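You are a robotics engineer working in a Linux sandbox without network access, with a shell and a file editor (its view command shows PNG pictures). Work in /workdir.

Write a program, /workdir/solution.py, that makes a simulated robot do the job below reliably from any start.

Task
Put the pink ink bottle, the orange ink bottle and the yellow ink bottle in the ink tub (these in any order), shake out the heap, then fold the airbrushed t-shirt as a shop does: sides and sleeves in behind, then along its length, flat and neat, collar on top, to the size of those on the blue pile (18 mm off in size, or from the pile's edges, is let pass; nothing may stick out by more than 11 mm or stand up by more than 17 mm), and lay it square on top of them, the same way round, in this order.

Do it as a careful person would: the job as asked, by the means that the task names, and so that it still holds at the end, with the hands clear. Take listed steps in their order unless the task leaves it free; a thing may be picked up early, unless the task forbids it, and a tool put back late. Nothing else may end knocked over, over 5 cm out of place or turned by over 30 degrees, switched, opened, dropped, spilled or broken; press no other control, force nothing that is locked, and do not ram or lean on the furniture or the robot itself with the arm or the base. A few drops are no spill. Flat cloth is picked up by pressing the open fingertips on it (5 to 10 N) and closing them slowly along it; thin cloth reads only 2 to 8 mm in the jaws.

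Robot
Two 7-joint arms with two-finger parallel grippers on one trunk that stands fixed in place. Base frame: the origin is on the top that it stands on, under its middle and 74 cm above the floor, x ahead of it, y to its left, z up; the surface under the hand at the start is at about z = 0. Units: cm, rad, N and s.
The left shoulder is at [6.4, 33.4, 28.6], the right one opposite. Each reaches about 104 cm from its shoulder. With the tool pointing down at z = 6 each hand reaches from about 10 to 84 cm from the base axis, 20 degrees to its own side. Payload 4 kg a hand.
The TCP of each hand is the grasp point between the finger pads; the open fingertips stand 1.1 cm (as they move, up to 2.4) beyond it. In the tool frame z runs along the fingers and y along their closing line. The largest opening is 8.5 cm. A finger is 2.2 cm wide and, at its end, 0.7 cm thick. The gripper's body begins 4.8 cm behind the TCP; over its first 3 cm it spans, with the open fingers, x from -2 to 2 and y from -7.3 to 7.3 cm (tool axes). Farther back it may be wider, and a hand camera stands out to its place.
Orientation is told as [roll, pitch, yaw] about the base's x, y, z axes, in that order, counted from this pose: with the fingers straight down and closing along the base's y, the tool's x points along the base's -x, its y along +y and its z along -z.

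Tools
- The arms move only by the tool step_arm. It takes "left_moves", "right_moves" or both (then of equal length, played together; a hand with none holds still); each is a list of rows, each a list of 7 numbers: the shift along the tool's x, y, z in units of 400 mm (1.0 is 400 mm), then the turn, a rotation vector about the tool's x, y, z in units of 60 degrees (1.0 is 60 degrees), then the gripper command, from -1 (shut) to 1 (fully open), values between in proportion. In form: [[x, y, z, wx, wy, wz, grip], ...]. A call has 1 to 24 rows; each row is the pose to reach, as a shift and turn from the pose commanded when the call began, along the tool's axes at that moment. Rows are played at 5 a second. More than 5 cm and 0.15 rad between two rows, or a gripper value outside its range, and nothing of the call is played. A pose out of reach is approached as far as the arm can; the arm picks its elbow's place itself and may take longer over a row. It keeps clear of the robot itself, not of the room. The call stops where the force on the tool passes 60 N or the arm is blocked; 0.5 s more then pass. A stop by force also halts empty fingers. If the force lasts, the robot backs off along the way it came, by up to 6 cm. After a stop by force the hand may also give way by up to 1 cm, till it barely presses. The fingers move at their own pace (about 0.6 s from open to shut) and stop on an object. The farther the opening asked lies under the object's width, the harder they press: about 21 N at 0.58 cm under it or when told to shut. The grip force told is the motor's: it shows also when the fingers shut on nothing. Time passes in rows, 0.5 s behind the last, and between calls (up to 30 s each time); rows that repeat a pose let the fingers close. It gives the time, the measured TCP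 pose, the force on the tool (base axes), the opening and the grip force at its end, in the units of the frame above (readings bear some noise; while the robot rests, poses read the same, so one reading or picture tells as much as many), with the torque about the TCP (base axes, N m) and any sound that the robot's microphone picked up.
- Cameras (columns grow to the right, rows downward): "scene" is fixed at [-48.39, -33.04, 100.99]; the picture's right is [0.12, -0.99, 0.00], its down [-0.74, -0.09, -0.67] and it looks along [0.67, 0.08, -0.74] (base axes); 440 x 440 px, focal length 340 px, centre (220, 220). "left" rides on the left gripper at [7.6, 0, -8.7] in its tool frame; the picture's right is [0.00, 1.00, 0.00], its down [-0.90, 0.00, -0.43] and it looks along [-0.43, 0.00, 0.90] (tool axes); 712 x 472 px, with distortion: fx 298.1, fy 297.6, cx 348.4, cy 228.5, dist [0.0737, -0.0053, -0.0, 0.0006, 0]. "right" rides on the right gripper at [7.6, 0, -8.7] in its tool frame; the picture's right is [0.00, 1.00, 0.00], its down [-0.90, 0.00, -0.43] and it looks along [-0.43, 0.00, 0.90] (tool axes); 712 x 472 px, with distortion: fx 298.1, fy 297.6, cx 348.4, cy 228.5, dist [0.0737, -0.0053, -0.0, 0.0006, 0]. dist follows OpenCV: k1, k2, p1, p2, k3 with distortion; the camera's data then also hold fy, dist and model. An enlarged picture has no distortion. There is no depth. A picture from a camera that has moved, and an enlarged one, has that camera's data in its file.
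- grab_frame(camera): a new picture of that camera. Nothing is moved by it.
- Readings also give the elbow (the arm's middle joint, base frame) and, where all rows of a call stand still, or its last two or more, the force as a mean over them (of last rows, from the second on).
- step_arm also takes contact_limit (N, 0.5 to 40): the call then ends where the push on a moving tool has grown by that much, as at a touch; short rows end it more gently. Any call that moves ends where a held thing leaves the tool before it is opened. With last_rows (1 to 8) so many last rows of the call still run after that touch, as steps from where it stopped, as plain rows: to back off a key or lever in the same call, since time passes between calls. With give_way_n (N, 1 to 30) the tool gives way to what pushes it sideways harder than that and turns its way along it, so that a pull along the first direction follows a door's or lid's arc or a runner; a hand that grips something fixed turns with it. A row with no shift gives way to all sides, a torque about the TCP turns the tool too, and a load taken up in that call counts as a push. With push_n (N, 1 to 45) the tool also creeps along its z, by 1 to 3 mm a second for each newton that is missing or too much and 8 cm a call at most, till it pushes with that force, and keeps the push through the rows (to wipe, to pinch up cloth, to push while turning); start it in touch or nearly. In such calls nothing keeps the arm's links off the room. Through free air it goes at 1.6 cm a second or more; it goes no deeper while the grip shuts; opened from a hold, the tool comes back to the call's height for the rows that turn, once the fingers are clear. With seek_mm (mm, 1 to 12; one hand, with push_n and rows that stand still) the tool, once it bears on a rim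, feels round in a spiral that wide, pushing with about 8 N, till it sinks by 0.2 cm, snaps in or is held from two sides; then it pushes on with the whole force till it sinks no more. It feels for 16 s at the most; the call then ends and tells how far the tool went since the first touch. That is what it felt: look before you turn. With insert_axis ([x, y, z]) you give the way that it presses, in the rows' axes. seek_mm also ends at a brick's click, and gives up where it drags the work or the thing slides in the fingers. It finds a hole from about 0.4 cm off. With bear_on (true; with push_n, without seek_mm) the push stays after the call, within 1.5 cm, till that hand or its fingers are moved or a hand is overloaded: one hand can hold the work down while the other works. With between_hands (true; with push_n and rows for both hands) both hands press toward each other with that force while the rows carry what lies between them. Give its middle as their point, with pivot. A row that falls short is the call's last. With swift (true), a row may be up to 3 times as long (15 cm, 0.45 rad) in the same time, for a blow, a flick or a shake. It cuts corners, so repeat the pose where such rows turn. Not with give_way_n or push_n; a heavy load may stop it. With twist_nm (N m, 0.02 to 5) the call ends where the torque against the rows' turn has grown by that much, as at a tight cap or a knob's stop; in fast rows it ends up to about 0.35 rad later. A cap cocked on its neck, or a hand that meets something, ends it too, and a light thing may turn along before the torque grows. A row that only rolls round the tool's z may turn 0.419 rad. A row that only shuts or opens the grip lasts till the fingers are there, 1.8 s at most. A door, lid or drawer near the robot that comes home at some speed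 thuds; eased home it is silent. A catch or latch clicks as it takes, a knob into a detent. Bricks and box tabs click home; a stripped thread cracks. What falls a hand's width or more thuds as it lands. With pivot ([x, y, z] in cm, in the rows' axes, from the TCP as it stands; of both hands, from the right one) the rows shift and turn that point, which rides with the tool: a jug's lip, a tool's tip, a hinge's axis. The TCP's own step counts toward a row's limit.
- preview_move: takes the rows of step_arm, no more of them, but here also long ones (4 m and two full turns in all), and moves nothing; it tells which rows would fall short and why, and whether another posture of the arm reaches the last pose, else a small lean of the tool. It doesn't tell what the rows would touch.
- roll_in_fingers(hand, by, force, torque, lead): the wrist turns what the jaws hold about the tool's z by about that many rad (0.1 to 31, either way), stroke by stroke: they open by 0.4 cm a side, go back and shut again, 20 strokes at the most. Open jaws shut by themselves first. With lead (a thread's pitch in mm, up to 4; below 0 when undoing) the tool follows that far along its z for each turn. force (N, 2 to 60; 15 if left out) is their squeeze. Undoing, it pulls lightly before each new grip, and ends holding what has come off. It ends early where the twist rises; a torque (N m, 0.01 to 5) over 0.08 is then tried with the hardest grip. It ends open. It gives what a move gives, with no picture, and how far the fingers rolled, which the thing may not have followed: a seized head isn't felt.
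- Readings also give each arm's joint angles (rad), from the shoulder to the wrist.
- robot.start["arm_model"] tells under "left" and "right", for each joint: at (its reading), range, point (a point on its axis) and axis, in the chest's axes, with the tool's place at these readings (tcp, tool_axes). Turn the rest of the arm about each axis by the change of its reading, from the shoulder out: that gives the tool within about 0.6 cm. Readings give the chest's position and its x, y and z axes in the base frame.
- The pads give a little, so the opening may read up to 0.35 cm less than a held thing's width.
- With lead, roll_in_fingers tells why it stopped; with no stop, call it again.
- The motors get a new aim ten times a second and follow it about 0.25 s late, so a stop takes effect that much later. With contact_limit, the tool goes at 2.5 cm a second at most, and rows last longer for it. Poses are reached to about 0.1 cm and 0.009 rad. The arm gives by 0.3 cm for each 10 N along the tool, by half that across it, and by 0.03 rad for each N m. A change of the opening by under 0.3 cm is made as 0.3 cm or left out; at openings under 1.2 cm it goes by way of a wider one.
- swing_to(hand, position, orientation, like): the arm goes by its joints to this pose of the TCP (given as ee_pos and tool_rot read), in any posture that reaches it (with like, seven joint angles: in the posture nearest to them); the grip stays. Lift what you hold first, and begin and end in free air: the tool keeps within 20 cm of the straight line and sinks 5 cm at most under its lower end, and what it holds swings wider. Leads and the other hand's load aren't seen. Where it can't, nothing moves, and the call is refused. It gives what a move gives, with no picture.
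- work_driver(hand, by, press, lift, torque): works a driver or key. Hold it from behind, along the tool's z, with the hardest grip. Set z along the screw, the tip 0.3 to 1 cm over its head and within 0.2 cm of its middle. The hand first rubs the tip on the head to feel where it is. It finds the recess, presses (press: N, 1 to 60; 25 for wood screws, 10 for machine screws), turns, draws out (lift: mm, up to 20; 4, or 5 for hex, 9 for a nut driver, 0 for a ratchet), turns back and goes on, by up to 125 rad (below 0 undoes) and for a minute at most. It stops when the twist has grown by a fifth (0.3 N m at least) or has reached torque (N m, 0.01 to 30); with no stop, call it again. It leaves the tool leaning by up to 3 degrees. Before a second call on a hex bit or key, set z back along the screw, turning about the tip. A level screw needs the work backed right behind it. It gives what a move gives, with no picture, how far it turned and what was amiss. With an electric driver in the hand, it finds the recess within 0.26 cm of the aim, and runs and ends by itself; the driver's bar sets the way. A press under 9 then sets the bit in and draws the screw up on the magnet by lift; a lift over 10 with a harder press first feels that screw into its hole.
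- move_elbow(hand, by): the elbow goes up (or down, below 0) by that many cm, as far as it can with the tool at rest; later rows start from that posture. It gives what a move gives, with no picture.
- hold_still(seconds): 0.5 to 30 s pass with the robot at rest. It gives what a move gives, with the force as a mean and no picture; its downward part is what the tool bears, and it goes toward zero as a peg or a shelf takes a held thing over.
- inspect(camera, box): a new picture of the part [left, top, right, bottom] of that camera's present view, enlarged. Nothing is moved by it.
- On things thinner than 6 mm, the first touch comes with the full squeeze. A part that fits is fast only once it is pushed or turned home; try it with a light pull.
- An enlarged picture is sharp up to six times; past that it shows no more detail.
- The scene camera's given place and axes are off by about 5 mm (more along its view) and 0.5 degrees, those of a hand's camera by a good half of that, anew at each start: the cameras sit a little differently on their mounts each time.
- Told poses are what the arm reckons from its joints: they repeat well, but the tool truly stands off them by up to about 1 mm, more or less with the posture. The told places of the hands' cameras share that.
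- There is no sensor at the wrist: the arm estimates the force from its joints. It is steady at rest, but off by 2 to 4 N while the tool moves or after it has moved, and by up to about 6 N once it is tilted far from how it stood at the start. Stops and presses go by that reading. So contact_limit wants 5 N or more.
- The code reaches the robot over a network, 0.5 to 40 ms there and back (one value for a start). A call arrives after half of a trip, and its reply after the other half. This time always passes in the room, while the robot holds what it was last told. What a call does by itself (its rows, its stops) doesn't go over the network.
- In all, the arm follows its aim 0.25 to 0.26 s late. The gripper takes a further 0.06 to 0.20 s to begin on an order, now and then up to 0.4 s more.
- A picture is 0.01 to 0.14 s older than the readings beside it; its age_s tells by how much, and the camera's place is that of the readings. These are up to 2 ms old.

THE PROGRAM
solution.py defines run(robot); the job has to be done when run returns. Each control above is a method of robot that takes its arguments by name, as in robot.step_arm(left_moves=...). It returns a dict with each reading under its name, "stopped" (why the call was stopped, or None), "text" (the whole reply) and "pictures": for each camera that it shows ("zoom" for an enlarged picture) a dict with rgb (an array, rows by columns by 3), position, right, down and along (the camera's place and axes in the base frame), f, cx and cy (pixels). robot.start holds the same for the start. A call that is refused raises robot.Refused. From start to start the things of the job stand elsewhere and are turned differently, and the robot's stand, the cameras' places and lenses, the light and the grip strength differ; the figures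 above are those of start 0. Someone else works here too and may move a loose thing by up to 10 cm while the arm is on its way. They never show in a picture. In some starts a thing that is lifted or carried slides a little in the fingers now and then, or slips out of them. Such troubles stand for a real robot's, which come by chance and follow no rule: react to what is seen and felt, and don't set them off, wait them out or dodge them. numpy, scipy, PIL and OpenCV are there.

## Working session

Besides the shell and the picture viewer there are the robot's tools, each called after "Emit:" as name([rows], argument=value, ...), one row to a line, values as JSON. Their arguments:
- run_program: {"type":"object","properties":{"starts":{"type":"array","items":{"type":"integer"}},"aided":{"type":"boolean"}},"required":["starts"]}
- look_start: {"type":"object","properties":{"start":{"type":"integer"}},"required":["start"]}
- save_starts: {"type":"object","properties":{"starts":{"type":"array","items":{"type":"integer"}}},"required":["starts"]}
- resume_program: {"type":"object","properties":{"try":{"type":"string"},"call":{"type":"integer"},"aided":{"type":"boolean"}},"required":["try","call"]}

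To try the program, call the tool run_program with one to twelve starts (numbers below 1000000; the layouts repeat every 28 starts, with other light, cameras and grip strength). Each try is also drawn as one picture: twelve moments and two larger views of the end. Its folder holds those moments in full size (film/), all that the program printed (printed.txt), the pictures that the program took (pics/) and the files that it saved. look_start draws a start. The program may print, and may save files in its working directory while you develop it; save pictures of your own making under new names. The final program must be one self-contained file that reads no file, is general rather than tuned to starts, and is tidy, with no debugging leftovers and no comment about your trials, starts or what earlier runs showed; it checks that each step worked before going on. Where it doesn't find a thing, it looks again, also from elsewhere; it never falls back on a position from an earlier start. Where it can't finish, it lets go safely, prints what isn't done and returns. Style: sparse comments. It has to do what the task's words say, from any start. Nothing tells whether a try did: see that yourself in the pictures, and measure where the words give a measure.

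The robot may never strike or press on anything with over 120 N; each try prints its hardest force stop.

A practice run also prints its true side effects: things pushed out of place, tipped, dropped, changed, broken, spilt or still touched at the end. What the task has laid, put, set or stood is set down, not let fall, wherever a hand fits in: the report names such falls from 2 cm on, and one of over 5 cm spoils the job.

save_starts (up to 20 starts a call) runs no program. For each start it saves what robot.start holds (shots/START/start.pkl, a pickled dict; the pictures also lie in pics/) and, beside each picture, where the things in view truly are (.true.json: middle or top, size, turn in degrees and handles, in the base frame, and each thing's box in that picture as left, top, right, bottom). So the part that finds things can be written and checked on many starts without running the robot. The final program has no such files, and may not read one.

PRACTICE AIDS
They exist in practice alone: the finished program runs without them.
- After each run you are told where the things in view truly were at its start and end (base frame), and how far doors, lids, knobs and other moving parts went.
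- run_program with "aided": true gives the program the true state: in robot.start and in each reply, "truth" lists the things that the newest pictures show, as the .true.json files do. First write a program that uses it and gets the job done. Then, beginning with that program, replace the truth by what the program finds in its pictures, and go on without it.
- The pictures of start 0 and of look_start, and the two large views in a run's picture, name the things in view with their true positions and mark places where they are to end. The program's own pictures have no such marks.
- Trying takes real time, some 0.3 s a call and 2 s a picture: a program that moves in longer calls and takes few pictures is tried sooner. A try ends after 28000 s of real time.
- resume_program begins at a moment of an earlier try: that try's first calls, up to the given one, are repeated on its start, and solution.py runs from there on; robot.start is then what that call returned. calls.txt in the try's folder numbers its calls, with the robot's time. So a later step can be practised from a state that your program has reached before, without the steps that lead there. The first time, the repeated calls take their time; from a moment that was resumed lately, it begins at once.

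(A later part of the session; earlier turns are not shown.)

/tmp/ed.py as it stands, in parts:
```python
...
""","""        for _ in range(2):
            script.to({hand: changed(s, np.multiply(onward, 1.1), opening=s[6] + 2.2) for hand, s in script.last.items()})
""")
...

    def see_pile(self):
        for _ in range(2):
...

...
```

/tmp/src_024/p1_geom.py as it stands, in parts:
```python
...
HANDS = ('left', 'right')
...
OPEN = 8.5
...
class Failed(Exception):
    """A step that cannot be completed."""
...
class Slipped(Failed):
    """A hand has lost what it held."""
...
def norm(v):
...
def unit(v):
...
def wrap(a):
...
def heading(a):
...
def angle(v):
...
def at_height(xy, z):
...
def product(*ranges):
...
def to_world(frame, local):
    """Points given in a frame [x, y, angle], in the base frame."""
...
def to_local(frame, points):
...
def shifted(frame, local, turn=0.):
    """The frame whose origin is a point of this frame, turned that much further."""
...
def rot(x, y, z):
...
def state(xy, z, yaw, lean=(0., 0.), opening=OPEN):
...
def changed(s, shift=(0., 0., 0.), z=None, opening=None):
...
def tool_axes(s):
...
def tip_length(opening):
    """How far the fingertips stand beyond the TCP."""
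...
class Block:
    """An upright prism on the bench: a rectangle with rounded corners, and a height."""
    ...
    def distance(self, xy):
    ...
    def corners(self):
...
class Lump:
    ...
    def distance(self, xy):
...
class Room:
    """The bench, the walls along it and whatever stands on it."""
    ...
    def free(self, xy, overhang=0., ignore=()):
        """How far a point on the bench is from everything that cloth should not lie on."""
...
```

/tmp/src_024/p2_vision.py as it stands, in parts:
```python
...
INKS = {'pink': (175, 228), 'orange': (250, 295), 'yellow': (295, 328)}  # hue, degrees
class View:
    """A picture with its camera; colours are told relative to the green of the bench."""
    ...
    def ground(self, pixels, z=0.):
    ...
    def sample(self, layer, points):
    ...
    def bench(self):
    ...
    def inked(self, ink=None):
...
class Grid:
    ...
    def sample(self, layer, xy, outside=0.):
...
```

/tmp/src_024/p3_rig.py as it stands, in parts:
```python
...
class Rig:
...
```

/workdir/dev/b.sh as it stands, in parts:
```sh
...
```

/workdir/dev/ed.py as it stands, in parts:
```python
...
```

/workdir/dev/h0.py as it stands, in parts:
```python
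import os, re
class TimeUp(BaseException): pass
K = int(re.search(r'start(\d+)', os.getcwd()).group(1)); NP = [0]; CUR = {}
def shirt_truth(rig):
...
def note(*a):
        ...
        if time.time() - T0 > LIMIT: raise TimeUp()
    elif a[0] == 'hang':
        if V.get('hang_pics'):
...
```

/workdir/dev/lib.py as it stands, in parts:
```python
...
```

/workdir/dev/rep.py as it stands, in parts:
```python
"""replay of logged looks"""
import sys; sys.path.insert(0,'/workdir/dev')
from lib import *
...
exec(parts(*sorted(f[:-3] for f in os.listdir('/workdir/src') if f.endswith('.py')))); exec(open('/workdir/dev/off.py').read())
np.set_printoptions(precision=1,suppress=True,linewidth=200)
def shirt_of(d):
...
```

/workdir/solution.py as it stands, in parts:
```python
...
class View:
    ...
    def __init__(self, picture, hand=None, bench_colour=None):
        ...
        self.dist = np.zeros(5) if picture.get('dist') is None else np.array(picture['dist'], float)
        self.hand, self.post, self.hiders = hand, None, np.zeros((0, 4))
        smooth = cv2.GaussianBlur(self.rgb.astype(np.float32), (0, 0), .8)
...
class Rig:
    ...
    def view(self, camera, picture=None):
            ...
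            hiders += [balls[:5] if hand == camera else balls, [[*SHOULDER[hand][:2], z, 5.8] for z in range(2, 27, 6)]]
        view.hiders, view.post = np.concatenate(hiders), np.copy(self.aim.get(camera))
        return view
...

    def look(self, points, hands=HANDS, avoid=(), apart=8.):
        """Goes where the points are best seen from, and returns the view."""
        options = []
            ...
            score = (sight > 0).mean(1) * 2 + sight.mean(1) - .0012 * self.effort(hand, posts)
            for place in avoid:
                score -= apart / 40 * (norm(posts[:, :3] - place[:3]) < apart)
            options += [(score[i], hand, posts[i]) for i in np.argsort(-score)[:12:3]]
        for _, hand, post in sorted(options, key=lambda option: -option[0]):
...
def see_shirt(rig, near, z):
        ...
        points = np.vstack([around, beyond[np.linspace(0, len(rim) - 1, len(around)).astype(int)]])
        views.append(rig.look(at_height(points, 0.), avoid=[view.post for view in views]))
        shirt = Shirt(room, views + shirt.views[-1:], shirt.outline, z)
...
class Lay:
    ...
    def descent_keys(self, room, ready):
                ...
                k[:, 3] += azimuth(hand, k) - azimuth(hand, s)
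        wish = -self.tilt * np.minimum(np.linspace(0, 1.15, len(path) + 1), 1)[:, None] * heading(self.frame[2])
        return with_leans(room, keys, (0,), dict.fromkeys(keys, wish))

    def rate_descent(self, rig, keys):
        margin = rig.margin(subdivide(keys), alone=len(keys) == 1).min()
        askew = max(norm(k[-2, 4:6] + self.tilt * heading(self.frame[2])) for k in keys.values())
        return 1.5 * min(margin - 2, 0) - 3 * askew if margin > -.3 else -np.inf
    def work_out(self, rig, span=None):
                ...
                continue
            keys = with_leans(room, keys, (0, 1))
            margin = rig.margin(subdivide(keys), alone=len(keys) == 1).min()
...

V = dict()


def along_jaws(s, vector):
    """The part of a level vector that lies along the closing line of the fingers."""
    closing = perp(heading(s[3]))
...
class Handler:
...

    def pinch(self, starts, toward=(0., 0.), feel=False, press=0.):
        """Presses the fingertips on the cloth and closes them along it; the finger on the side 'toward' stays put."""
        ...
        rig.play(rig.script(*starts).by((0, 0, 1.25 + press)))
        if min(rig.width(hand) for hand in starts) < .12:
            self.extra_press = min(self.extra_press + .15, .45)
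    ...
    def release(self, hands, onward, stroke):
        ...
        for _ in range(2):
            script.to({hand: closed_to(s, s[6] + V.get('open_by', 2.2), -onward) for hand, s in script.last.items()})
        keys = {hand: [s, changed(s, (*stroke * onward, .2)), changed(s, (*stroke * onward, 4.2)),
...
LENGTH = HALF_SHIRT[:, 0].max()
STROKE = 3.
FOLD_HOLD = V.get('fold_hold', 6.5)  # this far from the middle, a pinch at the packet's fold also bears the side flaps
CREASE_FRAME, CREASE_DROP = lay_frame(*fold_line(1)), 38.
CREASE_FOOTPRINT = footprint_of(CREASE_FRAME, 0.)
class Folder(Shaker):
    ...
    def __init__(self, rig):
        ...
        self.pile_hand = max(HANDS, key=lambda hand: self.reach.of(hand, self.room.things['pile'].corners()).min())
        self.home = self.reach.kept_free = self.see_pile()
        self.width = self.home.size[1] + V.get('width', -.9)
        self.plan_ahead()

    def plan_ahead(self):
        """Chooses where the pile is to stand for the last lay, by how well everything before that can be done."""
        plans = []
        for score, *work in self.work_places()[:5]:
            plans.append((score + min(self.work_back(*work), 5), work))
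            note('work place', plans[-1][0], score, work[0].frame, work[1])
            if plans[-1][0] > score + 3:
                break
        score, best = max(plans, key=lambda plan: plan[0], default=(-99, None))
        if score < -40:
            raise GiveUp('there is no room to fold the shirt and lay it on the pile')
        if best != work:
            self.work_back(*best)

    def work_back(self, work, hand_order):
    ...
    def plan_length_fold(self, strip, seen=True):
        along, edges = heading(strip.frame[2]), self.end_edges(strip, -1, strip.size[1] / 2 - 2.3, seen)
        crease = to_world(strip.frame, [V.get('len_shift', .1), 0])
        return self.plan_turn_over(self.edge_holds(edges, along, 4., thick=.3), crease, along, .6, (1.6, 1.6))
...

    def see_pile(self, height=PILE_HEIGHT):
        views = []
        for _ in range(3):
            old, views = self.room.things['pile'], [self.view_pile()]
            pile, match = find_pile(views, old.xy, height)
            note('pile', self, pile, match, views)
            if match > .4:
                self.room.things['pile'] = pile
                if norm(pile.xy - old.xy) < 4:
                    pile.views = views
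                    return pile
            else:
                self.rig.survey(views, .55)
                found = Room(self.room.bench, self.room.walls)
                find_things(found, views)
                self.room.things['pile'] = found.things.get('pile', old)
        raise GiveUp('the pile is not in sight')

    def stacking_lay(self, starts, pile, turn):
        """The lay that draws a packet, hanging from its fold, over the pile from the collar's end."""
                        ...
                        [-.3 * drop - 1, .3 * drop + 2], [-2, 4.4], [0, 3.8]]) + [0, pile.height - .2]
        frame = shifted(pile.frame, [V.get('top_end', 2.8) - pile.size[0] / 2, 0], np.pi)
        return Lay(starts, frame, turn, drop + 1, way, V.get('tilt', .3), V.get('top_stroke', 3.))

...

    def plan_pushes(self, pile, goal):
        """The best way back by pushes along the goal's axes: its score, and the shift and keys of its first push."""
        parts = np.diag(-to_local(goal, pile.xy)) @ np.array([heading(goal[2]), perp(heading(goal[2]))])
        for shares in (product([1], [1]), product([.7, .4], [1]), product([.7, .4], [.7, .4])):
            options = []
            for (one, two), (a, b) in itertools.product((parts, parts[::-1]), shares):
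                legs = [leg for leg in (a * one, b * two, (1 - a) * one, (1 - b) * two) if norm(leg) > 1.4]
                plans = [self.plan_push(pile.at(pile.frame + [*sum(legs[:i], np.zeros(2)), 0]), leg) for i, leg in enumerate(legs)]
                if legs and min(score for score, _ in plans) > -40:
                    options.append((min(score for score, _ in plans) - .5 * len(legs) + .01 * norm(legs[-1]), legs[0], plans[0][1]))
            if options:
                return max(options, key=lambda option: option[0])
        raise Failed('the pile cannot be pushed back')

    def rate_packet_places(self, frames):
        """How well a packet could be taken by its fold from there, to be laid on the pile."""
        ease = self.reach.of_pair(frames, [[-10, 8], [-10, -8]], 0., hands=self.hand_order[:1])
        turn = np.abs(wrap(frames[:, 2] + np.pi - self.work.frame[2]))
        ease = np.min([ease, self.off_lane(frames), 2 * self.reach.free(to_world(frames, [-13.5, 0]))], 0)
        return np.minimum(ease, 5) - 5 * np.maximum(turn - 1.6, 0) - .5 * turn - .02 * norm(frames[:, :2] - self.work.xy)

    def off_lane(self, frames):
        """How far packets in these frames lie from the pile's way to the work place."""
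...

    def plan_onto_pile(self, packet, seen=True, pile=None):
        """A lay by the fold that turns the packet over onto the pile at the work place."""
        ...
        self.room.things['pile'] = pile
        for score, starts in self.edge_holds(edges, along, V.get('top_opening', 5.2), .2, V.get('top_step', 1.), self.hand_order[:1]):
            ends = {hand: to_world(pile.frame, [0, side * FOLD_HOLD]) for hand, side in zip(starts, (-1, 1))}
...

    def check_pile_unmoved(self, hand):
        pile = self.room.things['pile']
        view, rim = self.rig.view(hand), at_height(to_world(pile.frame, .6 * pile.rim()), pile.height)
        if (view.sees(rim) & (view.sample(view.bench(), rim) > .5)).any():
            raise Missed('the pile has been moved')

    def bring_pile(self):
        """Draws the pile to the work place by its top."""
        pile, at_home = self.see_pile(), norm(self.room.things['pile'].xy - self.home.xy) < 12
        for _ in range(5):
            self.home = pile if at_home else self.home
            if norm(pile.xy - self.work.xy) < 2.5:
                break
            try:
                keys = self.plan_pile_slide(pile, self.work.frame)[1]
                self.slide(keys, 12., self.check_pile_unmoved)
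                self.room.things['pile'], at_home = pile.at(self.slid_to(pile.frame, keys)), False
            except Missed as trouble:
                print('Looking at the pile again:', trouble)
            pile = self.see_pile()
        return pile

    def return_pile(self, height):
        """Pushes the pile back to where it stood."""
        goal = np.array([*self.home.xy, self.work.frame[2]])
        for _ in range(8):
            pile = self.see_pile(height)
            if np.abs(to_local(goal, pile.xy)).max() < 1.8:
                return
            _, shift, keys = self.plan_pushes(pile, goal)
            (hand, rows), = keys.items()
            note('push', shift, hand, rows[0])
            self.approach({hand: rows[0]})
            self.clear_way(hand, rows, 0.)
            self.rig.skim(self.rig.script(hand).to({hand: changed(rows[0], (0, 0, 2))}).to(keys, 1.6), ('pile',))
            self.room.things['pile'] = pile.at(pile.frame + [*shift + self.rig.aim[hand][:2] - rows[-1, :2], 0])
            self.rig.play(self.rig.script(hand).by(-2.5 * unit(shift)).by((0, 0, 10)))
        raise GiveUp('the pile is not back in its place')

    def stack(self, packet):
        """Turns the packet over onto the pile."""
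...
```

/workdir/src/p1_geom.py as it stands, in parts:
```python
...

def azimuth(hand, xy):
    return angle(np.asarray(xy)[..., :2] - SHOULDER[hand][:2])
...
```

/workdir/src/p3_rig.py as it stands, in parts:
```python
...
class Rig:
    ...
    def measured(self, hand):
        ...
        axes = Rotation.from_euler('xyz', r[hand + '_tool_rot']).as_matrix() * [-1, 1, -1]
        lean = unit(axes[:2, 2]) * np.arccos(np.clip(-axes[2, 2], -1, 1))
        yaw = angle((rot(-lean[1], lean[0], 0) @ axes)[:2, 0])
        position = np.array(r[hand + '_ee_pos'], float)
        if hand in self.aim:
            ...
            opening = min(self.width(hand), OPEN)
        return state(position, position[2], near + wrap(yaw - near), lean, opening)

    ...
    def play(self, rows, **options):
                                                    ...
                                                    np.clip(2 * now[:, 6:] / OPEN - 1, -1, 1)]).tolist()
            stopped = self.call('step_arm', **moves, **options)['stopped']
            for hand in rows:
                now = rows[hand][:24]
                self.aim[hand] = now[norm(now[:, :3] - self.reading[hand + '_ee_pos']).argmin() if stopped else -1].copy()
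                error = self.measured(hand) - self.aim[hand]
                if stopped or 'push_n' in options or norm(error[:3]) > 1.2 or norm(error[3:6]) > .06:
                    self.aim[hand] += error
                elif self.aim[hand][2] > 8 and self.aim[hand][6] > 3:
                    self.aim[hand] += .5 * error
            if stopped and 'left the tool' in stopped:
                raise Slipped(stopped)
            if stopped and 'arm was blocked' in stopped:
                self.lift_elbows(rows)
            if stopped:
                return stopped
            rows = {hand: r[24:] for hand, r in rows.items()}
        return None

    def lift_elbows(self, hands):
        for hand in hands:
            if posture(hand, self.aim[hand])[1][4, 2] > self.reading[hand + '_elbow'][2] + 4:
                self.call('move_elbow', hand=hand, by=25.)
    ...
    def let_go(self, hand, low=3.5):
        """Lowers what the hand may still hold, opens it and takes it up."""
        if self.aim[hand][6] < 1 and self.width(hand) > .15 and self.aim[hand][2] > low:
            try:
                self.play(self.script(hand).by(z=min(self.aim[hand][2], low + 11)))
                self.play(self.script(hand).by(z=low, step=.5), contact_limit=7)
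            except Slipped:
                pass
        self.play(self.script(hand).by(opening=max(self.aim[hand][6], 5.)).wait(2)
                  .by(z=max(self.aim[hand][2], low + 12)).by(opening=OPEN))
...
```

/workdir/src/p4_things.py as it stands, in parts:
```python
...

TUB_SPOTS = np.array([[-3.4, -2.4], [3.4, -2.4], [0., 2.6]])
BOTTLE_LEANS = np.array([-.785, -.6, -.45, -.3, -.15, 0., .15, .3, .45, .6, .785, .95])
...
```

View /tmp/a.png

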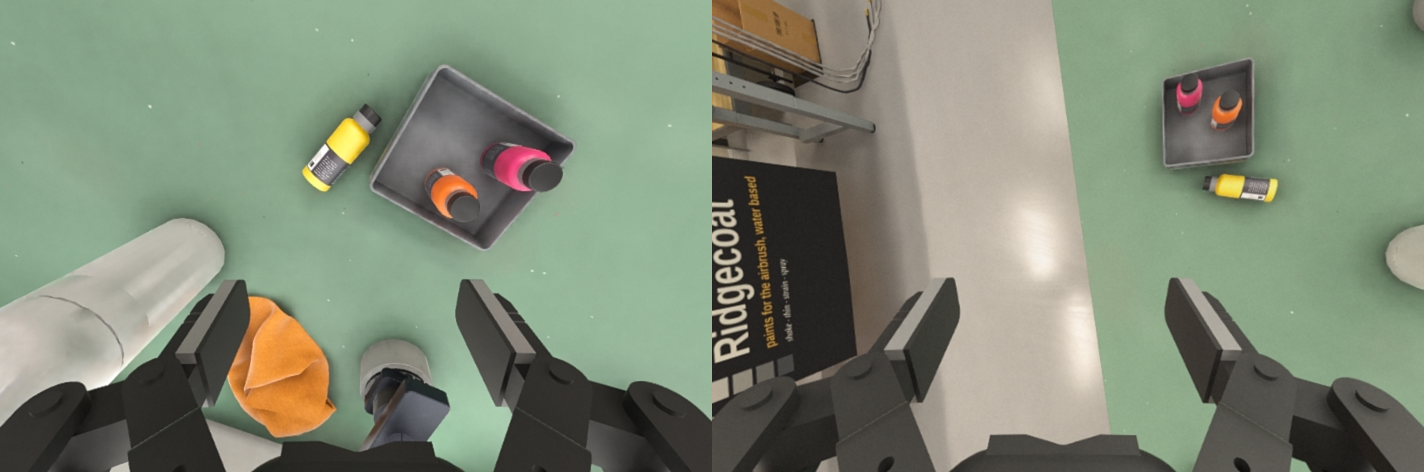

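```bash
cd /workdir; cp -r src /tmp/src_025; cat > /tmp/e.py <<'E'
import sys; sys.path.insert(0,'/workdir/dev')
from ed import *
sub(P1,'''def azimuth(hand, xy):''','''def state_of(position, axes, near, opening):
    """The state with these tool axes whose yaw lies nearest to a given one."""
    lean = unit(axes[..., :2, 2]) * np.arccos(np.clip(-axes[..., 2, 2], -1, 1))[..., None]
    yaw = angle((rot(-lean[..., 1], lean[..., 0], 0) @ axes)[..., :2, 0])
    return state(position, position[..., 2], near + wrap(yaw - near), lean, opening)


def azimuth(hand, xy):''')
between(P3,"        lean = unit(axes[:2, 2])","        position = np.array(r[hand","")
sub(P3,"return state(position, position[2], near + wrap(yaw - near), lean, opening)","return state_of(position, axes, near, opening)")
between(P3,"            stopped = self.call('step_arm'","    def lift_elbows",'''            stopped = self.call('step_arm', **moves, **options)['stopped']
            done = min(24, len(now := next(iter(rows.values()))))
            if stopped:
                done = 1 + sum(norm(r[:24, :3] - self.reading[hand + '_ee_pos']) for hand, r in rows.items()).argmin()
            for hand in rows:
                self.aim[hand] = rows[hand][done - 1].copy()
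                error = self.measured(hand) - self.aim[hand]
                if stopped or 'push_n' in options or norm(error[:3]) > 1.2 or norm(error[3:6]) > .06:
                    self.aim[hand] += error
                elif self.aim[hand][2] > 8 and self.aim[hand][6] > 3:
                    self.aim[hand] += .5 * error
            if stopped and 'left the tool' not in stopped:
                if 'arm was blocked' in stopped:
                    self.lift_elbows(rows)
                return stopped
            if stopped and min(self.aim[hand][6] for hand in rows) < 1:
                raise Slipped(stopped)
            rows = {hand: r[done:] for hand, r in rows.items()}
        return None

''')
sub(P3,"done = min(24, len(now := next(iter(rows.values()))))","done = len(now)")
sub(P3,'''        if self.aim[hand][6] < 1 and self.width(hand) > .15 and self.aim[hand][2] > low:
            try:
                self.play(self.script(hand).by(z=min(self.aim[hand][2], low + 11)))
                self.play(self.script(hand).by(z=low, step=.5), contact_limit=7)
            except Slipped:
                pass
''','''        try:
            if self.aim[hand][6] < 1:
                self.play(self.script(hand).wait(2))
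            if self.aim[hand][6] < 1 and self.width(hand) > .15 and self.aim[hand][2] > low:
                self.play(self.script(hand).by(z=min(self.aim[hand][2], low + 11)))
                self.play(self.script(hand).by(z=low, step=.5), contact_limit=7)
        except Slipped:
            pass
''')
between(P4,"TUB_SPOTS = ",None,'''BOTTLE_LEANS = np.arange(-7, 9) * np.pi / 20
BOTTLE_HOLD, HOVER = 7., 13.


def stands(bottle):
    return bottle.height > BOTTLE_HEIGHT


def outside_tub(room):
    return [ink for ink in INKS if ink not in room.things or room.things['tub'].distance(room.things[ink].xy) > -1]


def tub_spots(room):
    """The places in the tub for the remaining bottles that leave most room between all of them."""
    spots = to_world(room.things['tub'].frame, product(np.linspace(-3.6, 3.6, 5), [-2.6, 0., 2.6]))
    remaining, gaps = outside_tub(room), norm(spots[:, None] - spots) - BOTTLE_RADIUS
    np.fill_diagonal(gaps, np.min([room.things[ink].distance(spots) for ink in INKS if ink not in remaining] + [gaps.max(1)], 0))
    return spots[max(map(list, itertools.combinations(range(len(spots)), len(remaining))), key=lambda i: gaps[i][:, i].min())]


def bench_spots(room, near):
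    spots = near + product(np.arange(-32, 33, 8), np.arange(-32, 33, 8))
    return spots[np.argsort(.05 * norm(spots - near) - np.minimum(room.free(spots), 11))[:10]]


def best_holds(room, hand, options, ignore, give=0.):
    """For each lean, the score and the state of the best of its options; by the give they may come nearer to low things."""
    low = [name for name, thing in room.things.items() if thing.height < 6]
    margin = np.min([room.margin(hand, options, ignore=ignore) + give, room.margin(hand, options, ignore=[*ignore, *low]),
                     room.margin(hand, changed(options, (0, 0, HOVER)))], 0)
    score = np.minimum(margin, 4) + 4 * np.minimum(margin - 1, 0) - .3 * np.abs(options[..., 3] - azimuth(hand, options))
    return score.max(1), options[np.arange(len(options)), score.argmax(1)]


def upright_holds(room, hand, spots, opening, ignore=()):
    """The best holds on a bottle that stands on one of these spots."""
    xy = np.repeat(spots, 35, 0)
    yaw = azimuth(hand, xy) + np.tile(np.linspace(-2.6, 2.6, 35), len(spots))
    return best_holds(room, hand, state(xy, BOTTLE_HOLD, yaw, BOTTLE_LEANS[:, None, None] * heading(yaw), opening), ignore)


def lying_holds(room, hand, ink):
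    """The best holds on a lying bottle: it is taken aslant, so that the lean the other way stands it up."""
    bottle, opening = room.things[ink], 5.4
    along, slant, roll = heading(bottle.frame[2]), np.pi / 2 - np.abs(BOTTLE_LEANS), np.linspace(-.34, .34, 5)
    square = state(bottle.xy, 0., bottle.frame[2] + np.pi * (BOTTLE_LEANS < 0), -slant[:, None] * along)
    axes = rot(roll * along[0], roll * along[1], 0) @ tool_axes(square)[:, None]
    lowest = np.max([np.abs(axes[..., 2, :]) @ [1.1, gap / 2 + .7, tip_length(gap)] for gap in (2 * BOTTLE_RADIUS, opening)], 0)
    back = (lowest + .15 - BOTTLE_RADIUS) / np.maximum(-axes[..., 2, 2], .3)
    position = at_height(bottle.xy, BOTTLE_RADIUS) - back[..., None] * axes[..., 2]
    score, holds = best_holds(room, hand, state_of(position, axes, azimuth(hand, bottle.xy), opening), (ink,), 3.5)
    return score - 99 * (slant > 1.15), holds


def plan_bottle(room):
    """The bottle to move next, the hand, its lean, its hold, and the spot on the bench if it has to be stood up first."""
    options = []
    for hand, ink in itertools.product(HANDS, outside_tub(room)):
        bottle = room.things[ink]
        ease, takes = upright_holds(room, hand, [bottle.xy], 6., (ink,)) if stands(bottle) else lying_holds(room, hand, ink)
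        put_ease, puts = upright_holds(room, hand, tub_spots(room) if stands(bottle) else bench_spots(room, bottle.xy), 5.)
        score = ease + put_ease - 2 * np.abs(BOTTLE_LEANS)
        lean = score.argmax()
        options.append((score[lean], ink, hand, lean, takes[lean], None if stands(bottle) else puts[lean]))
    score, *plan = max(options, key=lambda option: option[0])
    note('bottle plan', score, *plan)
    if score < -15:
        raise Failed('no hand can move the bottles')
    return plan


def lying(ink, views, body):
    """The lying bottle whose coloured body is about there; its frame points to the cap."""
    options = product(np.arange(-1, 1.1, .25), np.arange(-1, 1.1, .25), np.arange(60) * np.pi / 30)
    frames = shifted(options + [*body, 0], [-.8, 0])

    def share(layer_of, along, across):
        points = at_height(to_world(frames[:, None], product(along, across)), BOTTLE_RADIUS)
        return sum(view.sample(layer_of(view), points).mean(1) for view in views)

    score = (share(lambda view: view.inked(ink), [-4.5, -.2, .6, 1.4], [-1.2, 0, 1.2])
             - share(View.bench, np.arange(-4.6, 4.7, 1.15), [-1.1, 0, 1.1])
             + share(View.bench, np.arange(-4, 4.1), [-2.4, 2.4]) + .5 * share(View.bench, [-5.7, 5.7], [-1, 0, 1]))
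    weight = np.exp(25 * (score - score.max()))
    return Block([*weight @ frames[:, :2] / weight.sum(), angle(weight @ heading(frames[:, 2]))], [BOTTLE_HEIGHT - 2, 1.6],
                 2 * BOTTLE_RADIUS, 1.)


def find_bottle(rig, ink, near):
    """Looks for a bottle from two sides, which tells whether it stands or lies."""
    room, sightings, posts = rig.room, [], []
    for reach in (10, 10, 22, 40, 40, 70):
        points = at_height(near + reach * product([-1, 0, 1], [-1, 0, 1]), 3.)
        view = rig.look(points[room.bench.distance(points) < 3], avoid=posts, apart=28.)
        posts.append(view.post)
        pixel = ink_spot(room, view, ink)
        if pixel is not None:
            sightings.append((view, pixel))
            near = view.ground(pixel, 4.)
        if len(sightings) == 2:
            break
    else:
        raise Failed(f'the {ink} bottle is not in sight')
    views = [view for view, _ in sightings]
    spread = [norm(np.subtract(*(view.ground(pixel, z) for view, pixel in sightings))) for z in (2., 5.4)]
    if spread[1] < spread[0]:
        spot_bottles(room, views, [ink])
    else:
        room.things[ink] = lying(ink, views, np.mean([view.ground(pixel, 2.) for view, pixel in sightings], 0))
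    note('bottle', rig, ink, spread)


def find_tub_again(rig):
    """Looks at the tub with an empty hand, and updates it and the bottles in it; returns the inks that were seen."""
    room, views = rig.room, []
    old, hands = room.things['tub'], [hand for hand in HANDS if rig.aim[hand][6] > 3]
    for reach in (11, 20, 30):
        around = at_height(old.xy + reach * product([-1, 0, 1], [-1, 0, 1]), 2.)
        views.append(rig.look(around, hands, [view.post for view in views], 25.))
        tub = find_tub(room, views, old.xy)
        if tub and (len(views) > 1 or norm(tub.xy - old.xy) < 2):
            break
    if not tub:
        raise Failed('the tub is not in sight')
    inside = [ink for ink in INKS if ink not in outside_tub(room) and stands(room.things[ink])]
    turned = [*tub.xy, old.frame[2] + wrap(4 * (tub.frame[2] - old.frame[2])) / 4]
    room.things.update({ink: standing(to_world(turned, to_local(old.frame, room.things[ink].xy))) for ink in inside}, tub=tub)
    note('tub', rig, old.frame, tub.frame)
    return spot_bottles(room, views, inside)


def take_bottle(rig, ink, hand, take):
    """Picks a bottle up; False if things are not where they were."""
    room = rig.room
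    rig.travel(hand, changed(take, (0, 0, HOVER), opening=OPEN), floor=18.)
    before = {name: room.things[name] for name in INKS}
    if stands(before[ink]):
        seen = spot_bottles(room, [rig.view(hand)], [name for name in INKS if stands(before[name])])
        if ink not in seen:
            find_bottle(rig, ink, before[ink].xy)
        if ink not in seen or any(norm(room.things[name].xy - before[name].xy) > 2 for name in seen):
            return False
        take = changed(take, room.things[ink].xy - take[:2])
    rig.settle(hand)
    ready = changed(take, (0, 0, 5.) if stands(before[ink]) else -4 * tool_axes(take)[:, 2] + [0, 0, 1.])
    rig.play(rig.script(hand).to({hand: ready}, 3.))
    rig.play(rig.script(hand).to({hand: take}, .5), contact_limit=12)
    if rig.aim[hand][2] < take[2] + .6:
        rig.play(rig.script(hand).by(opening=0.).wait(3))
    if abs(rig.width(hand) - 2 * BOTTLE_RADIUS) > .6:
        raise Failed(f'the {ink} bottle was missed')
    del room.things[ink]
    rig.play(rig.script(hand).to({hand: changed(ready, opening=0.)}, 2.).by(z=BOTTLE_HOLD + HOVER, step=3.))
    return True


def set_bottle(rig, ink, hand, put):
    """Lowers the held bottle till it stands, and lets go; False if it meets something on the way down."""
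    rig.settle(hand)
    rig.play(rig.script(hand).to({hand: changed(put, (0, 0, 10.5), opening=0.)}))
    if rig.play(rig.script(hand).by(z=BOTTLE_HOLD + 3.2, step=.5), contact_limit=8):
        rig.play(rig.script(hand).by(z=BOTTLE_HOLD + HOVER))
        return False
    rig.play(rig.script(hand).by(z=4.4, step=.4), contact_limit=6)
    rig.play(rig.script(hand).by(opening=5.).wait(2).by((0, 0, HOVER)).by(opening=OPEN).wait(2))
    rig.room.things[ink] = standing(put[:2])
    if not spot_bottles(rig.room, [rig.view(hand)], [ink]) or norm(rig.room.things[ink].xy - put[:2]) > 2.2:
        find_bottle(rig, ink, put[:2])
    return True


def carry_bottle(rig, ink, hand, lean, put):
    """Stands the held bottle on the bench at that state or, without one, in the tub."""
    room = rig.room
    for tries in range(4):
        goal = upright_holds(room, hand, tub_spots(room), 5.)[1][lean] if put is None else put
        rig.travel(hand, changed(goal, (0, 0, HOVER), opening=0.), floor=BOTTLE_HOLD + HOVER)
        if put is None and not tries:
            view = rig.view(hand)
            view.hiders = np.vstack([view.hiders, [[*changed(rig.aim[hand], (0, 0, z))[:3], 2.3] for z in (-6, -4, -2, 0, 2)]])
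            tub = find_tub(room, [view], room.things['tub'].xy)
            note('tub held', rig, room.things['tub'].frame, tub and tub.frame)
            if not tub or norm(tub.xy - room.things['tub'].xy) > 1.5:
                find_tub_again(rig)
                continue
        if set_bottle(rig, ink, hand, goal):
            return
        find_tub_again(rig)
    raise Failed(f'the {ink} bottle could not be set down')


def tidy_bottles(rig):
    room = rig.room
    for _ in range(16):
        if not outside_tub(room):
            seen = find_tub_again(rig)
            for ink in INKS:
                if ink not in seen or ink in outside_tub(room):
                    find_bottle(rig, ink, room.things['tub'].xy)
            if not outside_tub(room):
                return
        ink, hand, lean, take, put = plan_bottle(room)
        try:
            if take_bottle(rig, ink, hand, take):
                carry_bottle(rig, ink, hand, lean, put)
        except Failed as trouble:
            print('Looking for the bottle again:', trouble)
            near = room.things[ink].xy if ink in room.things else rig.aim[hand][:2].copy()
            rig.let_go(hand, BOTTLE_HOLD)
            room.things[ink] = standing(near)
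            find_bottle(rig, ink, near)
    raise Failed('the bottles are not all in the tub')
''')
E
python /tmp/e.py; sed -i "s/^import os, re/import os, re\nTUB_SPOTS = np.array([[-3.4, -2.4], [3.4, -2.4], [0., 2.6]])/" dev/h0.py; sed -i "s/^np.set_printoptions(precision=1,suppress=True,linewidth=200)/&; TUB_SPOTS=np.array([[-3.4,-2.4],[3.4,-2.4],[0,2.6]])/" dev/rep.py
cat > /tmp/t1.py <<'E'
import sys; sys.path.insert(0,'/workdir/dev')
from lib import *
def note(*a): print(a)
exec(parts('p1_geom','p2_vision','p3_rig','p4_things'))
np.set_printoptions(precision=2,suppress=True,linewidth=200)
vs=[View(pic('runs/007_start13/pics/068_right.png'),'right'),View(pic('runs/007_start13/pics/073_left.png'),'left')]
d=pickle.load(open('rooms/13.pkl','rb')); T={}
for k,v in d.items():
    o=(Block if 'frame' in v else Lump).__new__(Block if 'frame' in v else Lump); o.__dict__.update(v); T[k]=o
b=T.pop('bench'); room=Room(b,[np.sign(to_local(b.frame,T['heap'].xy)[1])]); room.things.update(T)
print(tub_spots(room), room.things['tub'].frame)
t=time.time(); plan_bottle(room); print(time.time()-t)
spot_bottles(room,vs,['pink','orange']); print(tub_spots(room))
px=[ink_spot(room,v,'yellow') for v in vs]; print(px)
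for z in (1,2,2.6,4,5.4): print(z,[v.ground(p,z) for v,p in zip(vs,px)])
t=time.time(); room.things['yellow']=y=lying('yellow',vs,np.mean([v.ground(p,2.) for v,p in zip(vs,px)],0)); print(y.frame,time.time()-t, room.things['tub'].distance(y.xy))
for h in HANDS: print(lying_holds(room,h,'yellow')[0], upright_holds(room,h,bench_spots(room,y.xy),5.)[0])
t=time.time(); plan_bottle(room); print(time.time()-t)
im=vs[0].rgb.copy()
for p in vs[0].pixel(at_height(np.vstack([y.corners(),to_world(y.frame,[4.9,0])]),1.8)): cv2.circle(im,(int(p[0]),int(p[1])),2,(255,0,0),-1)
cv2.imwrite('/tmp/a.png',im[60:260,260:460,::-1])
E
python /tmp/t1.py
```

```text
[[32.41  3.17]
 [27.62  7.29]
 [33.16 10.33]] [30.2   7.02  1.47]
('bottle plan', np.float64(6.4), 'pink', 'left', np.int64(7), array([41.26, 22.1 ,  7.  , -0.3 ,  0.  , -0.  ,  6.  ]), None)
0.9115931987762451
[[33.16 10.33]]
[array([348.68, 139.42]), array([516.96, 185.2 ])]
1 [array([27.76, 18.71]), array([27.79, 18.74])]
2 [array([27.87, 18.67]), array([27.9 , 18.81])]
2.6 [array([27.94, 18.65]), array([27.97, 18.86])]
4 [array([28.09, 18.61]), array([28.12, 18.96])]
5.4 [array([28.24, 18.56]), array([28.28, 19.07])]
[26.63 19.22 -0.32] 0.09991955757141113 4.259023935546498
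[   0.36   -1.33   -1.32   -1.31   -9.01 -109.81 -111.4  -222.67 -193.34 -158.55  -29.17    0.8     3.97    3.96    3.95    3.94] [4.   4.   4.   4.   4.   4.   4.   4.   4.   4.   4.   4.   4.   3.86 3.59 3.54]
[   3.53    3.52    2.65    1.61    0.76 -100.29 -109.37 -222.99 -193.68 -158.91  -29.54    0.32    2.66    3.53    3.54    3.54] [3.77 3.95 4.   4.   4.   4.   4.   4.   4.   4.   4.   4.   4.   4.   4.   4.  ]
('bottle plan', np.float64(6.401357269593667), 'yellow', 'left', np.int64(12), array([28.35, 19.23,  3.34, -0.46, -0.84, -0.  ,  5.4 ]), array([ 26.63, -12.78,   7.  ,  -1.15,   0.32,  -0.72,   5.  ]))
0.8598241806030273
```

View /tmp/a.png

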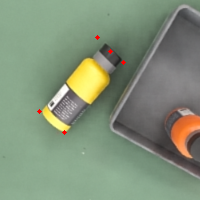

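```bash
cd /workdir; cat > /tmp/e.py <<'E'
import sys; sys.path.insert(0,'/workdir/dev')
from ed import *
sub(P3,'''avoid=(), apart=8.):
        """Goes where the points are best seen from, and returns the view."""''','''avoid=(), apart=.17):
        """Goes where the points are best seen from, that angle apart from the views to avoid, and returns the view."""''')
sub(P3,'''            for place in avoid:
                score -= apart / 40 * (norm(posts[:, :3] - place[:3]) < apart)
''','''            bearings = unit(posts[:, :3] + tool_axes(posts) @ CAMERA_AT - points.mean(0))
            for view in avoid:
                score -= 1.5 * apart * (norm(bearings - unit(view.position - points.mean(0))) < apart)
''')
sub(P3,"view.hiders, view.post = np.concatenate(hiders), np.copy(self.aim.get(camera))","view.hiders = np.concatenate(hiders)")
sub(P2,"self.hand, self.post, self.hiders = hand, None, np.zeros((0, 4))","self.hand, self.hiders = hand, np.zeros((0, 4))")
sub(P4,"room, sightings, posts = rig.room, [], []","room, sightings, views = rig.room, [], []")
sub(P4,'''avoid=posts, apart=28.)
        posts.append(view.post)''','''avoid=views, apart=.5)
        views.append(view)''')
sub(P4,"hands, [view.post for view in views], 25.))","hands, views, .4))")
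sub(P5,"avoid=[view.post for view in views]))","avoid=views))")

# steady pitch
sub(P6,'''        wish = -self.tilt * np.minimum(np.linspace(0, 1.15, len(path) + 1), 1)[:, None] * heading(self.frame[2])
        return with_leans(room, keys, (0,), dict.fromkeys(keys, wish))
''','''        tilt = -self.tilt * np.minimum(np.linspace(0, 1.15, len(path) + 1), 1)[:, None] * heading(self.frame[2])
        return with_leans(room, keys, (0,), {hand: tilt + self.pitch(hand, k) for hand, k in keys.items()})

    def pitch(self, hand, keys):
        """The leans that keep a folded edge level in the jaws: those about the closing line that it was taken with."""
        start = self.starts.get(hand)
        return 0. if start is None or not self.tilt else start[4:6] @ heading(start[3]) * heading(keys[..., 3])
''')
sub(P6,"askew = max(norm(k[-2, 4:6] + self.tilt * heading(self.frame[2])) for k in keys.values())",
 "askew = max(norm(k[-2, 4:6] + self.tilt * heading(self.frame[2]) - self.pitch(hand, k[-2])) for hand, k in keys.items())")
sub(P6,"keys = with_leans(room, keys, (0, 1))","keys = with_leans(room, keys, (0, 1), {hand: self.pitch(hand, k) for hand, k in keys.items()})")

sub(P7,"def pinch(self, starts, toward=(0., 0.), feel=False, press=0.):","def pinch(self, starts, toward=(0., 0.), feel=False, press=0., least=.12):")
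sub(P7,"if min(rig.width(hand) for hand in starts) < .12:","if min(rig.width(hand) for hand in starts) < least:")
sub(P7,"s[6] + V.get('open_by', 2.2)","s[6] + 2.2")
sub(P7,"\nV = dict()\n\n\n","\n")
sub(P8,"V.get('fold_hold', 6.5)","6.5")
sub(P8,"self.home.size[1] + V.get('width', -.9)","self.home.size[1] - .9")
sub(P8,"[V.get('len_shift', .1), 0]","[.1, 0]")
sub(P8,"[V.get('top_end', 2.8) - pile.size[0] / 2, 0]","[3.9 - pile.size[0] / 2, 0]")
sub(P8,"way, V.get('tilt', .3), V.get('top_stroke', 3.))","way, .3, STROKE)")
sub(P8,"V.get('top_opening', 5.2), .2, V.get('top_step', 1.)","5.2, .2, 1.")
sub(P8,"STROKE = 3.\n","STROKE = 3.\nPACKET_HEIGHT = 2.9\n")
sub(P8,'''        plans = []
        for score, *work in self.work_places()[:5]:
            plans.append((score + min(self.work_back(*work), 5), work))
            note('work place', plans[-1][0], score, work[0].frame, work[1])
            if plans[-1][0] > score + 3:
                break
''','''        plans, rates = [], [-np.inf]
        for score, *work in self.work_places()[:5]:
            rates.append(min(self.work_back(*work), 5))
            plans.append((score + rates[-1], work))
            note('work place', plans[-1][0], score, work[0].frame, work[1])
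            if rates[-1] > 3 or rates[-1] > -8 and abs(rates[-1] - rates[-2]) < .5:
                break
''')
sub(P8,'''        self.home = self.reach.kept_free = self.see_pile()
        self.width = self.home.size[1] - .9
        self.plan_ahead()
''','''        self.home = self.reach.kept_free = self.see_pile()
        self.width = self.home.size[1] - .9
        self.plan_ahead()

    def fold_and_stack(self):
        """Does the shirt's part of the job, starting again from the shaking if a fold goes wrong."""
        self.look(self.heap.xy + 17 * heading(np.arange(8) * np.pi / 4), 2.)
        history = []
        for tries in range(5, -1, -1):
            try:
                strip = self.fold_sides(self.shake_out(history))
                return self.stack(self.fold_length(strip), tries > 1)
            except Failed as trouble:
                print('Starting the fold again:', trouble)
                self.look(self.free_hands())
                history = ['mishap'] if self.shirt.area > .55 * PATTERN.area else []
        raise GiveUp('the shirt could not be folded')
''')
between(P8,"    def see_pile(","    def stacking_lay",'''    def see_pile(self, height=PILE_HEIGHT):
        for _ in range(4):
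            old, views = self.room.things['pile'], [self.view_pile()]
            pile, match = find_pile(views, old.xy, height)
            note('pile', self, pile, match, views)
            if match > .4:
                self.room.things['pile'] = pile
                if norm(pile.xy - old.xy) < 4:
                    return pile
            else:
                self.rig.survey(views, .55)
                found = Room(self.room.bench, self.room.walls)
                find_things(found, views)
                self.room.things['pile'] = found.things.get('pile', old)
        raise GiveUp('the pile is not in sight')

''')
between(P8,"    def plan_pushes(","    def rate_packet_places",'''    def plan_pushes(self, pile, goal):
        """The best way back, or nearly, by pushes along the goal's axes: its score, and its first push's shift and keys."""
        way, axes = -to_local(goal, pile.xy), np.array([heading(goal[2]), perp(heading(goal[2]))])
        for short, shares in itertools.product(([0, 0], [2.9, 0], [0, 2.9], [2.2, 2.2]),
                                               (product([1], [1]), product([.7, .4], [1, .7, .4]))):
            parts, options = (way - np.clip(way, np.negative(short), short))[:, None] * axes, []
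            for (one, two), (a, b) in itertools.product((parts, parts[::-1]), shares):
                legs = [leg for leg in (a * one, b * two, (1 - a) * one, (1 - b) * two) if norm(leg) > 1.2]
                plans = [self.plan_push(pile.at(pile.frame + [*sum(legs[:i], np.zeros(2)), 0]), leg) for i, leg in enumerate(legs)]
                if not legs:
                    return -norm(short), None, None
                if min(score for score, _ in plans) > -40:
                    options.append((min(score for score, _ in plans) - .5 * len(legs) + .01 * norm(legs[-1]) - norm(short),
                                    legs[0], plans[0][1]))
            if options:
                return max(options, key=lambda option: option[0])
        raise Failed('the pile cannot be pushed back')

''')
between(P8,"    def off_lane(","    def plan_onto_pile",'''    def lane(self):
        """The pile's way to the work place."""
        return Lump(np.vstack([self.home.corners(), self.work.corners()]), 0.)

    def off_lane(self, frames):
        return self.lane().distance(to_world(frames[..., None, :], self.home.rim())).min(-1)

''')
between(P8,"    def check_pile_unmoved(",None,'''    def check_pile_unmoved(self, hand):
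        pile = self.room.things['pile']
        view, rim = self.rig.view(hand), at_height(to_world(pile.frame, .6 * pile.rim()), pile.height)
        if (view.sees(rim) & (view.sample(view.bench(), rim) > .5)).any():
            raise Missed('the pile has been moved')

    def slide_pile(self, goal):
        """Draws the bare pile to a place by its top."""
        pile = self.see_pile()
        for _ in range(5):
            if norm(pile.xy - goal.xy) < 2.5:
                break
            try:
                keys = self.plan_pile_slide(pile, goal.frame)[1]
                self.slide(keys, 12., self.check_pile_unmoved)
                self.room.things['pile'] = pile.at(self.slid_to(pile.frame, keys))
            except Missed as trouble:
                print('Looking at the pile again:', trouble)
            pile = self.see_pile()
        return pile

    def return_pile(self):
        """Pushes the pile, with the shirt on it, back to where it stood."""
        goal = np.array([*self.home.xy, self.work.frame[2]])
        for _ in range(9):
            pile = self.see_pile(PILE_HEIGHT + PACKET_HEIGHT)
            try:
                _, shift, keys = self.plan_pushes(pile, goal) if norm(pile.xy - goal[:2]) > 2.2 else (0., None, None)
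                if keys is None:
                    return
                (hand, rows), = keys.items()
                note('push', shift, hand, rows[0])
                self.approach({hand: rows[0]})
                self.clear_way(hand, rows, 0.)
                self.rig.skim(self.rig.script(hand).to({hand: changed(rows[0], (0, 0, 2))}).to(keys, 1.6), ('pile',))
                self.room.things['pile'] = pile.at(pile.frame + [*shift + self.rig.aim[hand][:2] - rows[-1, :2], 0])
                self.rig.play(self.rig.script(hand).by(-2.5 * unit(shift)).by((0, 0, 10)))
            except Failed as trouble:
                print('Looking at the pile again:', trouble)
        if norm(self.see_pile(PILE_HEIGHT + PACKET_HEIGHT).xy - goal[:2]) > 4:
            raise GiveUp('the pile is not back in its place')

    def lay_on_pile(self, packet, pile):
        """Takes the packet by its fold, through all its layers, and draws it onto the pile."""
        for least in (.62, .62, .45, .12):
            score, lay = self.plan_onto_pile(packet, True, pile)
            note('onto', score, lay.frame, lay.turn, lay.drop, lay.starts)
            try:
                self.take(lay, toward=heading(packet.frame[2]), press=.2, least=least)
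                note('pinched', self)
                return self.lay_down(lay)
            except Missed as trouble:
                print('Looking at the shirt again:', trouble)
                self.free_hands()
                packet = self.see_folded(packet.frame, LENGTH / 2)
        raise Failed('the folded shirt could not be picked up')

    def see_top(self, pile):
        """The shirt on the pile as a block, and whether it lies there neatly, the right way round."""
        self.room.things['pile'] = Block(pile.frame, pile.size, pile.height + PACKET_HEIGHT)
        views = [self.view_pile()]
        top, match = find_pile(views, pile.xy, PILE_HEIGHT + PACKET_HEIGHT)
        self.shirt = Shirt(Room(self.room.bench, self.room.walls), views, pile.xy, top.height - 1.6)
        note('pile', self, top, match, views)
        note('top', to_local(pile.frame, top.xy), wrap(top.frame[2] - pile.frame[2]), top.size - pile.size, top.distance(self.shirt.outline).max())
        return top, match > .4 and abs(wrap(top.frame[2] - pile.frame[2])) < .5 and norm(top.xy - pile.xy) < 7

    def square_up(self, pile):
        """Slides the shirt on the pile till their edges agree; says whether it then lies neatly."""
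        for tries in range(3, -1, -1):
            top, on_pile = self.see_top(pile)
            off = norm(top.corners() - Block(pile.frame, top.size, 0).corners()).max()
            if not on_pile or off < .9 or not tries:
                break
            frames = np.linspace(top.frame, [*pile.xy, top.frame[2] + wrap(pile.frame[2] - top.frame[2])], 3)
            score, keys = plan_slide(self.room, frames, [[0, 0]], top.height - .8, ('pile',))
            if score < -20:
                break
            self.slide(keys, 7.5, self.check_pile_unmoved)
        return on_pile and off < 2.2 and np.abs(top.size - pile.size - .5).max() < 2 and top.distance(self.shirt.outline).max() < 1.6

    def lift_off(self, pile):
        """Takes the shirt off the pile by a corner, and draws it out on the bench."""
        self.see_top(pile)
        self.room.things['pile'] = pile
        for point, inward, _ in self.shirt.tips() * 2:
            point = point + 3.5 * inward
            holds = grips(self.room, [point], [angle(inward) + np.pi / 2], .8, 4., ignore=('pile',))
            rise = (0, 0, pile.height * (pile.distance(point) < 2))
            try:
                lay = self.plan_line([(score, {hand: changed(s, rise) for hand, s in starts.items()}) for score, starts in holds])
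                self.take(lay, feel=True)
            except Failed:
                continue
            self.lay_down(lay, shake=True)
            return self.look_behind(lay, LINE)
        raise GiveUp('the shirt lies untidily on the pile')

    def clear_pile(self, pile):
        """After a bad lay: takes the shirt off the pile and out of its way, and the pile back."""
        self.reach.kept_free = self.lane()
        self.room.things['pile'] = Block(pile.frame, pile.size, pile.height + PACKET_HEIGHT)
        for _ in range(4):
            try:
                try:
                    self.look(self.free_hands())
                    aside = self.shirt.area > 220
                except Failed:
                    aside = False
                if aside and self.lane().distance(self.shirt.outline).min() > 1:
                    break
                self.line_lay(self.shirt.tips()) if aside else self.lift_off(pile)
            except Failed as trouble:
                print('Looking at the shirt again:', trouble)
        self.slide_pile(self.home)
        self.reach.kept_free = self.home

    def stack(self, packet, may_redo):
        """Turns the packet over onto the pile; says whether it lies there neatly."""
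        if norm(self.see_pile().xy - self.home.xy) > 3:
            self.home = self.reach.kept_free = self.room.things['pile']
            self.plan_ahead()
        packet, _ = self.bring(packet, self.packet_routes, self.plan_onto_pile)
        note('checkpoint staged', packet.frame)
        pile = self.slide_pile(self.work)
        note('checkpoint pile brought', pile.frame, packet.frame, self.home.frame, self.hand_order)
        try:
            self.reach.kept_free = self.lane()
            self.lay_on_pile(packet, pile)
            note('checkpoint laid')
            neat = self.square_up(pile)
            if may_redo and not neat:
                raise Failed('the shirt does not lie neatly on the pile')
        except Failed:
            self.clear_pile(pile)
            raise
        note('checkpoint squared')
        self.return_pile()
        return neat
''')
open('/workdir/src/p9_run.py','w').write('''

# ---------------------------------------------------------------- the job

def run(robot):
    rig = Rig(robot)
    to_do = ['put the ink bottles in the tub', 'shake out the t-shirt, fold it and lay it neatly on the pile']
    try:
        look_round(rig)
        note('room', rig)
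        tidy_bottles(rig)
        del to_do[0]
        note('checkpoint bottles')
        if Folder(rig).fold_and_stack():
            del to_do[0]
        to_do.append('make sure that the bottles are still in the tub')
        tidy_bottles(rig)
        del to_do[-1]
    except (Failed, GiveUp, robot.Refused) as trouble:
        print('Stopped:', trouble)
    for hand in HANDS:
        if rig.aim[hand][6] < OPEN or rig.aim[hand][2] < 14:
            rig.let_go(hand)
    print('Not done: ' + '; '.join(to_do) if to_do else 'Done.')
''')
sub('dev/h0.py',"    elif a[0] == 'hang':",'''    elif a[0] == 'room':
        save_room(a[1].room); say('## ROOM', NCALL[0], f'R={time.time()-T0:.0f}')
    elif a[0] == 'bottle':
        b = a[1].room.things[a[2]]; say('## BOTTLE', NCALL[0], a[2], b.frame, b.height, np.array(a[3]), [(t['centre'], t['yaw'], t['tilt']) for t in truth(a[1], a[2] + ' ink bottle')])
    elif a[0] in ('tub', 'tub held'):
        say('##', a[0], NCALL[0], *a[2:], [(t['top'], t['yaw']) for t in truth(a[1], 'ink tub inside')])
    elif a[0] == 'hang':''')
sub('dev/h0.py',"class TimeUp","V = {}\nclass TimeUp")
E
python /tmp/e.py
cat > dev/e15.py <<'E'
_set, _take = set_bottle, take_bottle
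DROPPED = []
def take_bottle(rig, ink, hand, take):
    ok = _take(rig, ink, hand, take)
    if ok and len(DROPPED) < 2 and ink not in DROPPED:
        DROPPED.append(ink); rng = np.random.default_rng(K + len(DROPPED)); s = rig.aim[hand].copy()
        options = np.repeat(s[None], 16, 0); options[:, 4:6] += .6 * heading(rng.uniform(0, 7, 16)); options[:, 2] = 8.2
        m = rig.room.margin(hand, options, rig.balls(OTHER[hand])); goal = options[np.minimum(m, 1).argmax()]
        rig.play(rig.script(hand).to({hand: [changed(goal, z=20), goal]}).by(opening=OPEN).wait(3).by(z=22).wait(8))
        raise Slipped('test')
    return ok
def body(robot):
    rig = Rig(robot); look_round(rig); note('room', rig); tidy_bottles(rig); _print('bottles done')
run = guarded(body)
E
cat > dev/e16.py <<'E'
def body(robot):
    f = quick(robot, Block([64.98, 30.12, 2.63], [23.4, 21.2], 4.3)); pile = f.work; f.home = pile.at([65.86, 34.5, 2.51])
    f.shirt = None
    say('## NEAT', f.square_up(pile)); placed(f, pile)
    f.home = pile.at([65.86, 40., 2.51]); f.return_pile(); say('## BACK', f.room.things['pile'].frame); placed(f, f.room.things['pile'])
    f.home = pile.at([65.86, 34.5, 2.51]); f.work = pile = Block(f.room.things['pile'].frame, pile.size, 4.3)
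    f.good_places = [[40, 0]]; f.shirt = Shirt(Room(f.room.bench, f.room.walls), [f.view_pile()], pile.xy, 5.5); f.clear_pile(pile)
run = guarded(body)
E
grep -n "PILE\|checkpoint" runs/025_start24/log.txt | cut -c1-200; dev/b.sh "" 1500 dev/e16.py; python -m pyflakes solution.py 2>/dev/null | head
```

```text
3:## PILE 2 [65.88 34.54  2.51] [23.46 21.15] 0.81 [([66.2, 34.1, 3.1], 56.0, [21.5, 24.4, 2.1]), ([64.5, 34.0, 1.0], 54.0, [21.5, 24.4, 2.1])]
55:## PILE 24 [65.91 34.5   2.51] [23.45 21.17] 0.82 [([66.2, 34.1, 3.1], 56.0, [21.5, 24.4, 2.1]), ([64.5, 34.0, 1.0], 54.0, [21.5, 24.4, 2.1])]
75:## R=358 call 37 checkpoint staged [41.74  5.13  0.09]
78:## PILE 39 [65.86 34.5   2.51] [23.42 21.13] 0.82 [([66.2, 34.1, 3.1], 56.0, [21.5, 24.4, 2.1]), ([64.5, 34.0, 1.0], 54.0, [21.5, 24.4, 2.1])]
87:## PILE 47 [64.98 30.12  2.63] [23.53 20.88] 0.81 [([65.3, 29.7, 3.1], 63.0, [21.5, 24.4, 2.1]), ([63.8, 29.5, 1.0], 60.0, [21.5, 24.4, 2.1])]
88:## R=385 call 47 checkpoint pile brought [64.98 30.12  2.63] [41.74  5.13  0.09] [65.86 34.5   2.51] ('left', 'right')
122:## PILE 77 [66.33 30.12  2.57] [24.51 22.17] 0.83 [([65.4, 29.7, 3.1], 63.0, [21.5, 24.4, 2.1]), ([63.8, 29.5, 1.0], 60.0, [21.5, 24.4, 2.1])]
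2867 solution.py
```

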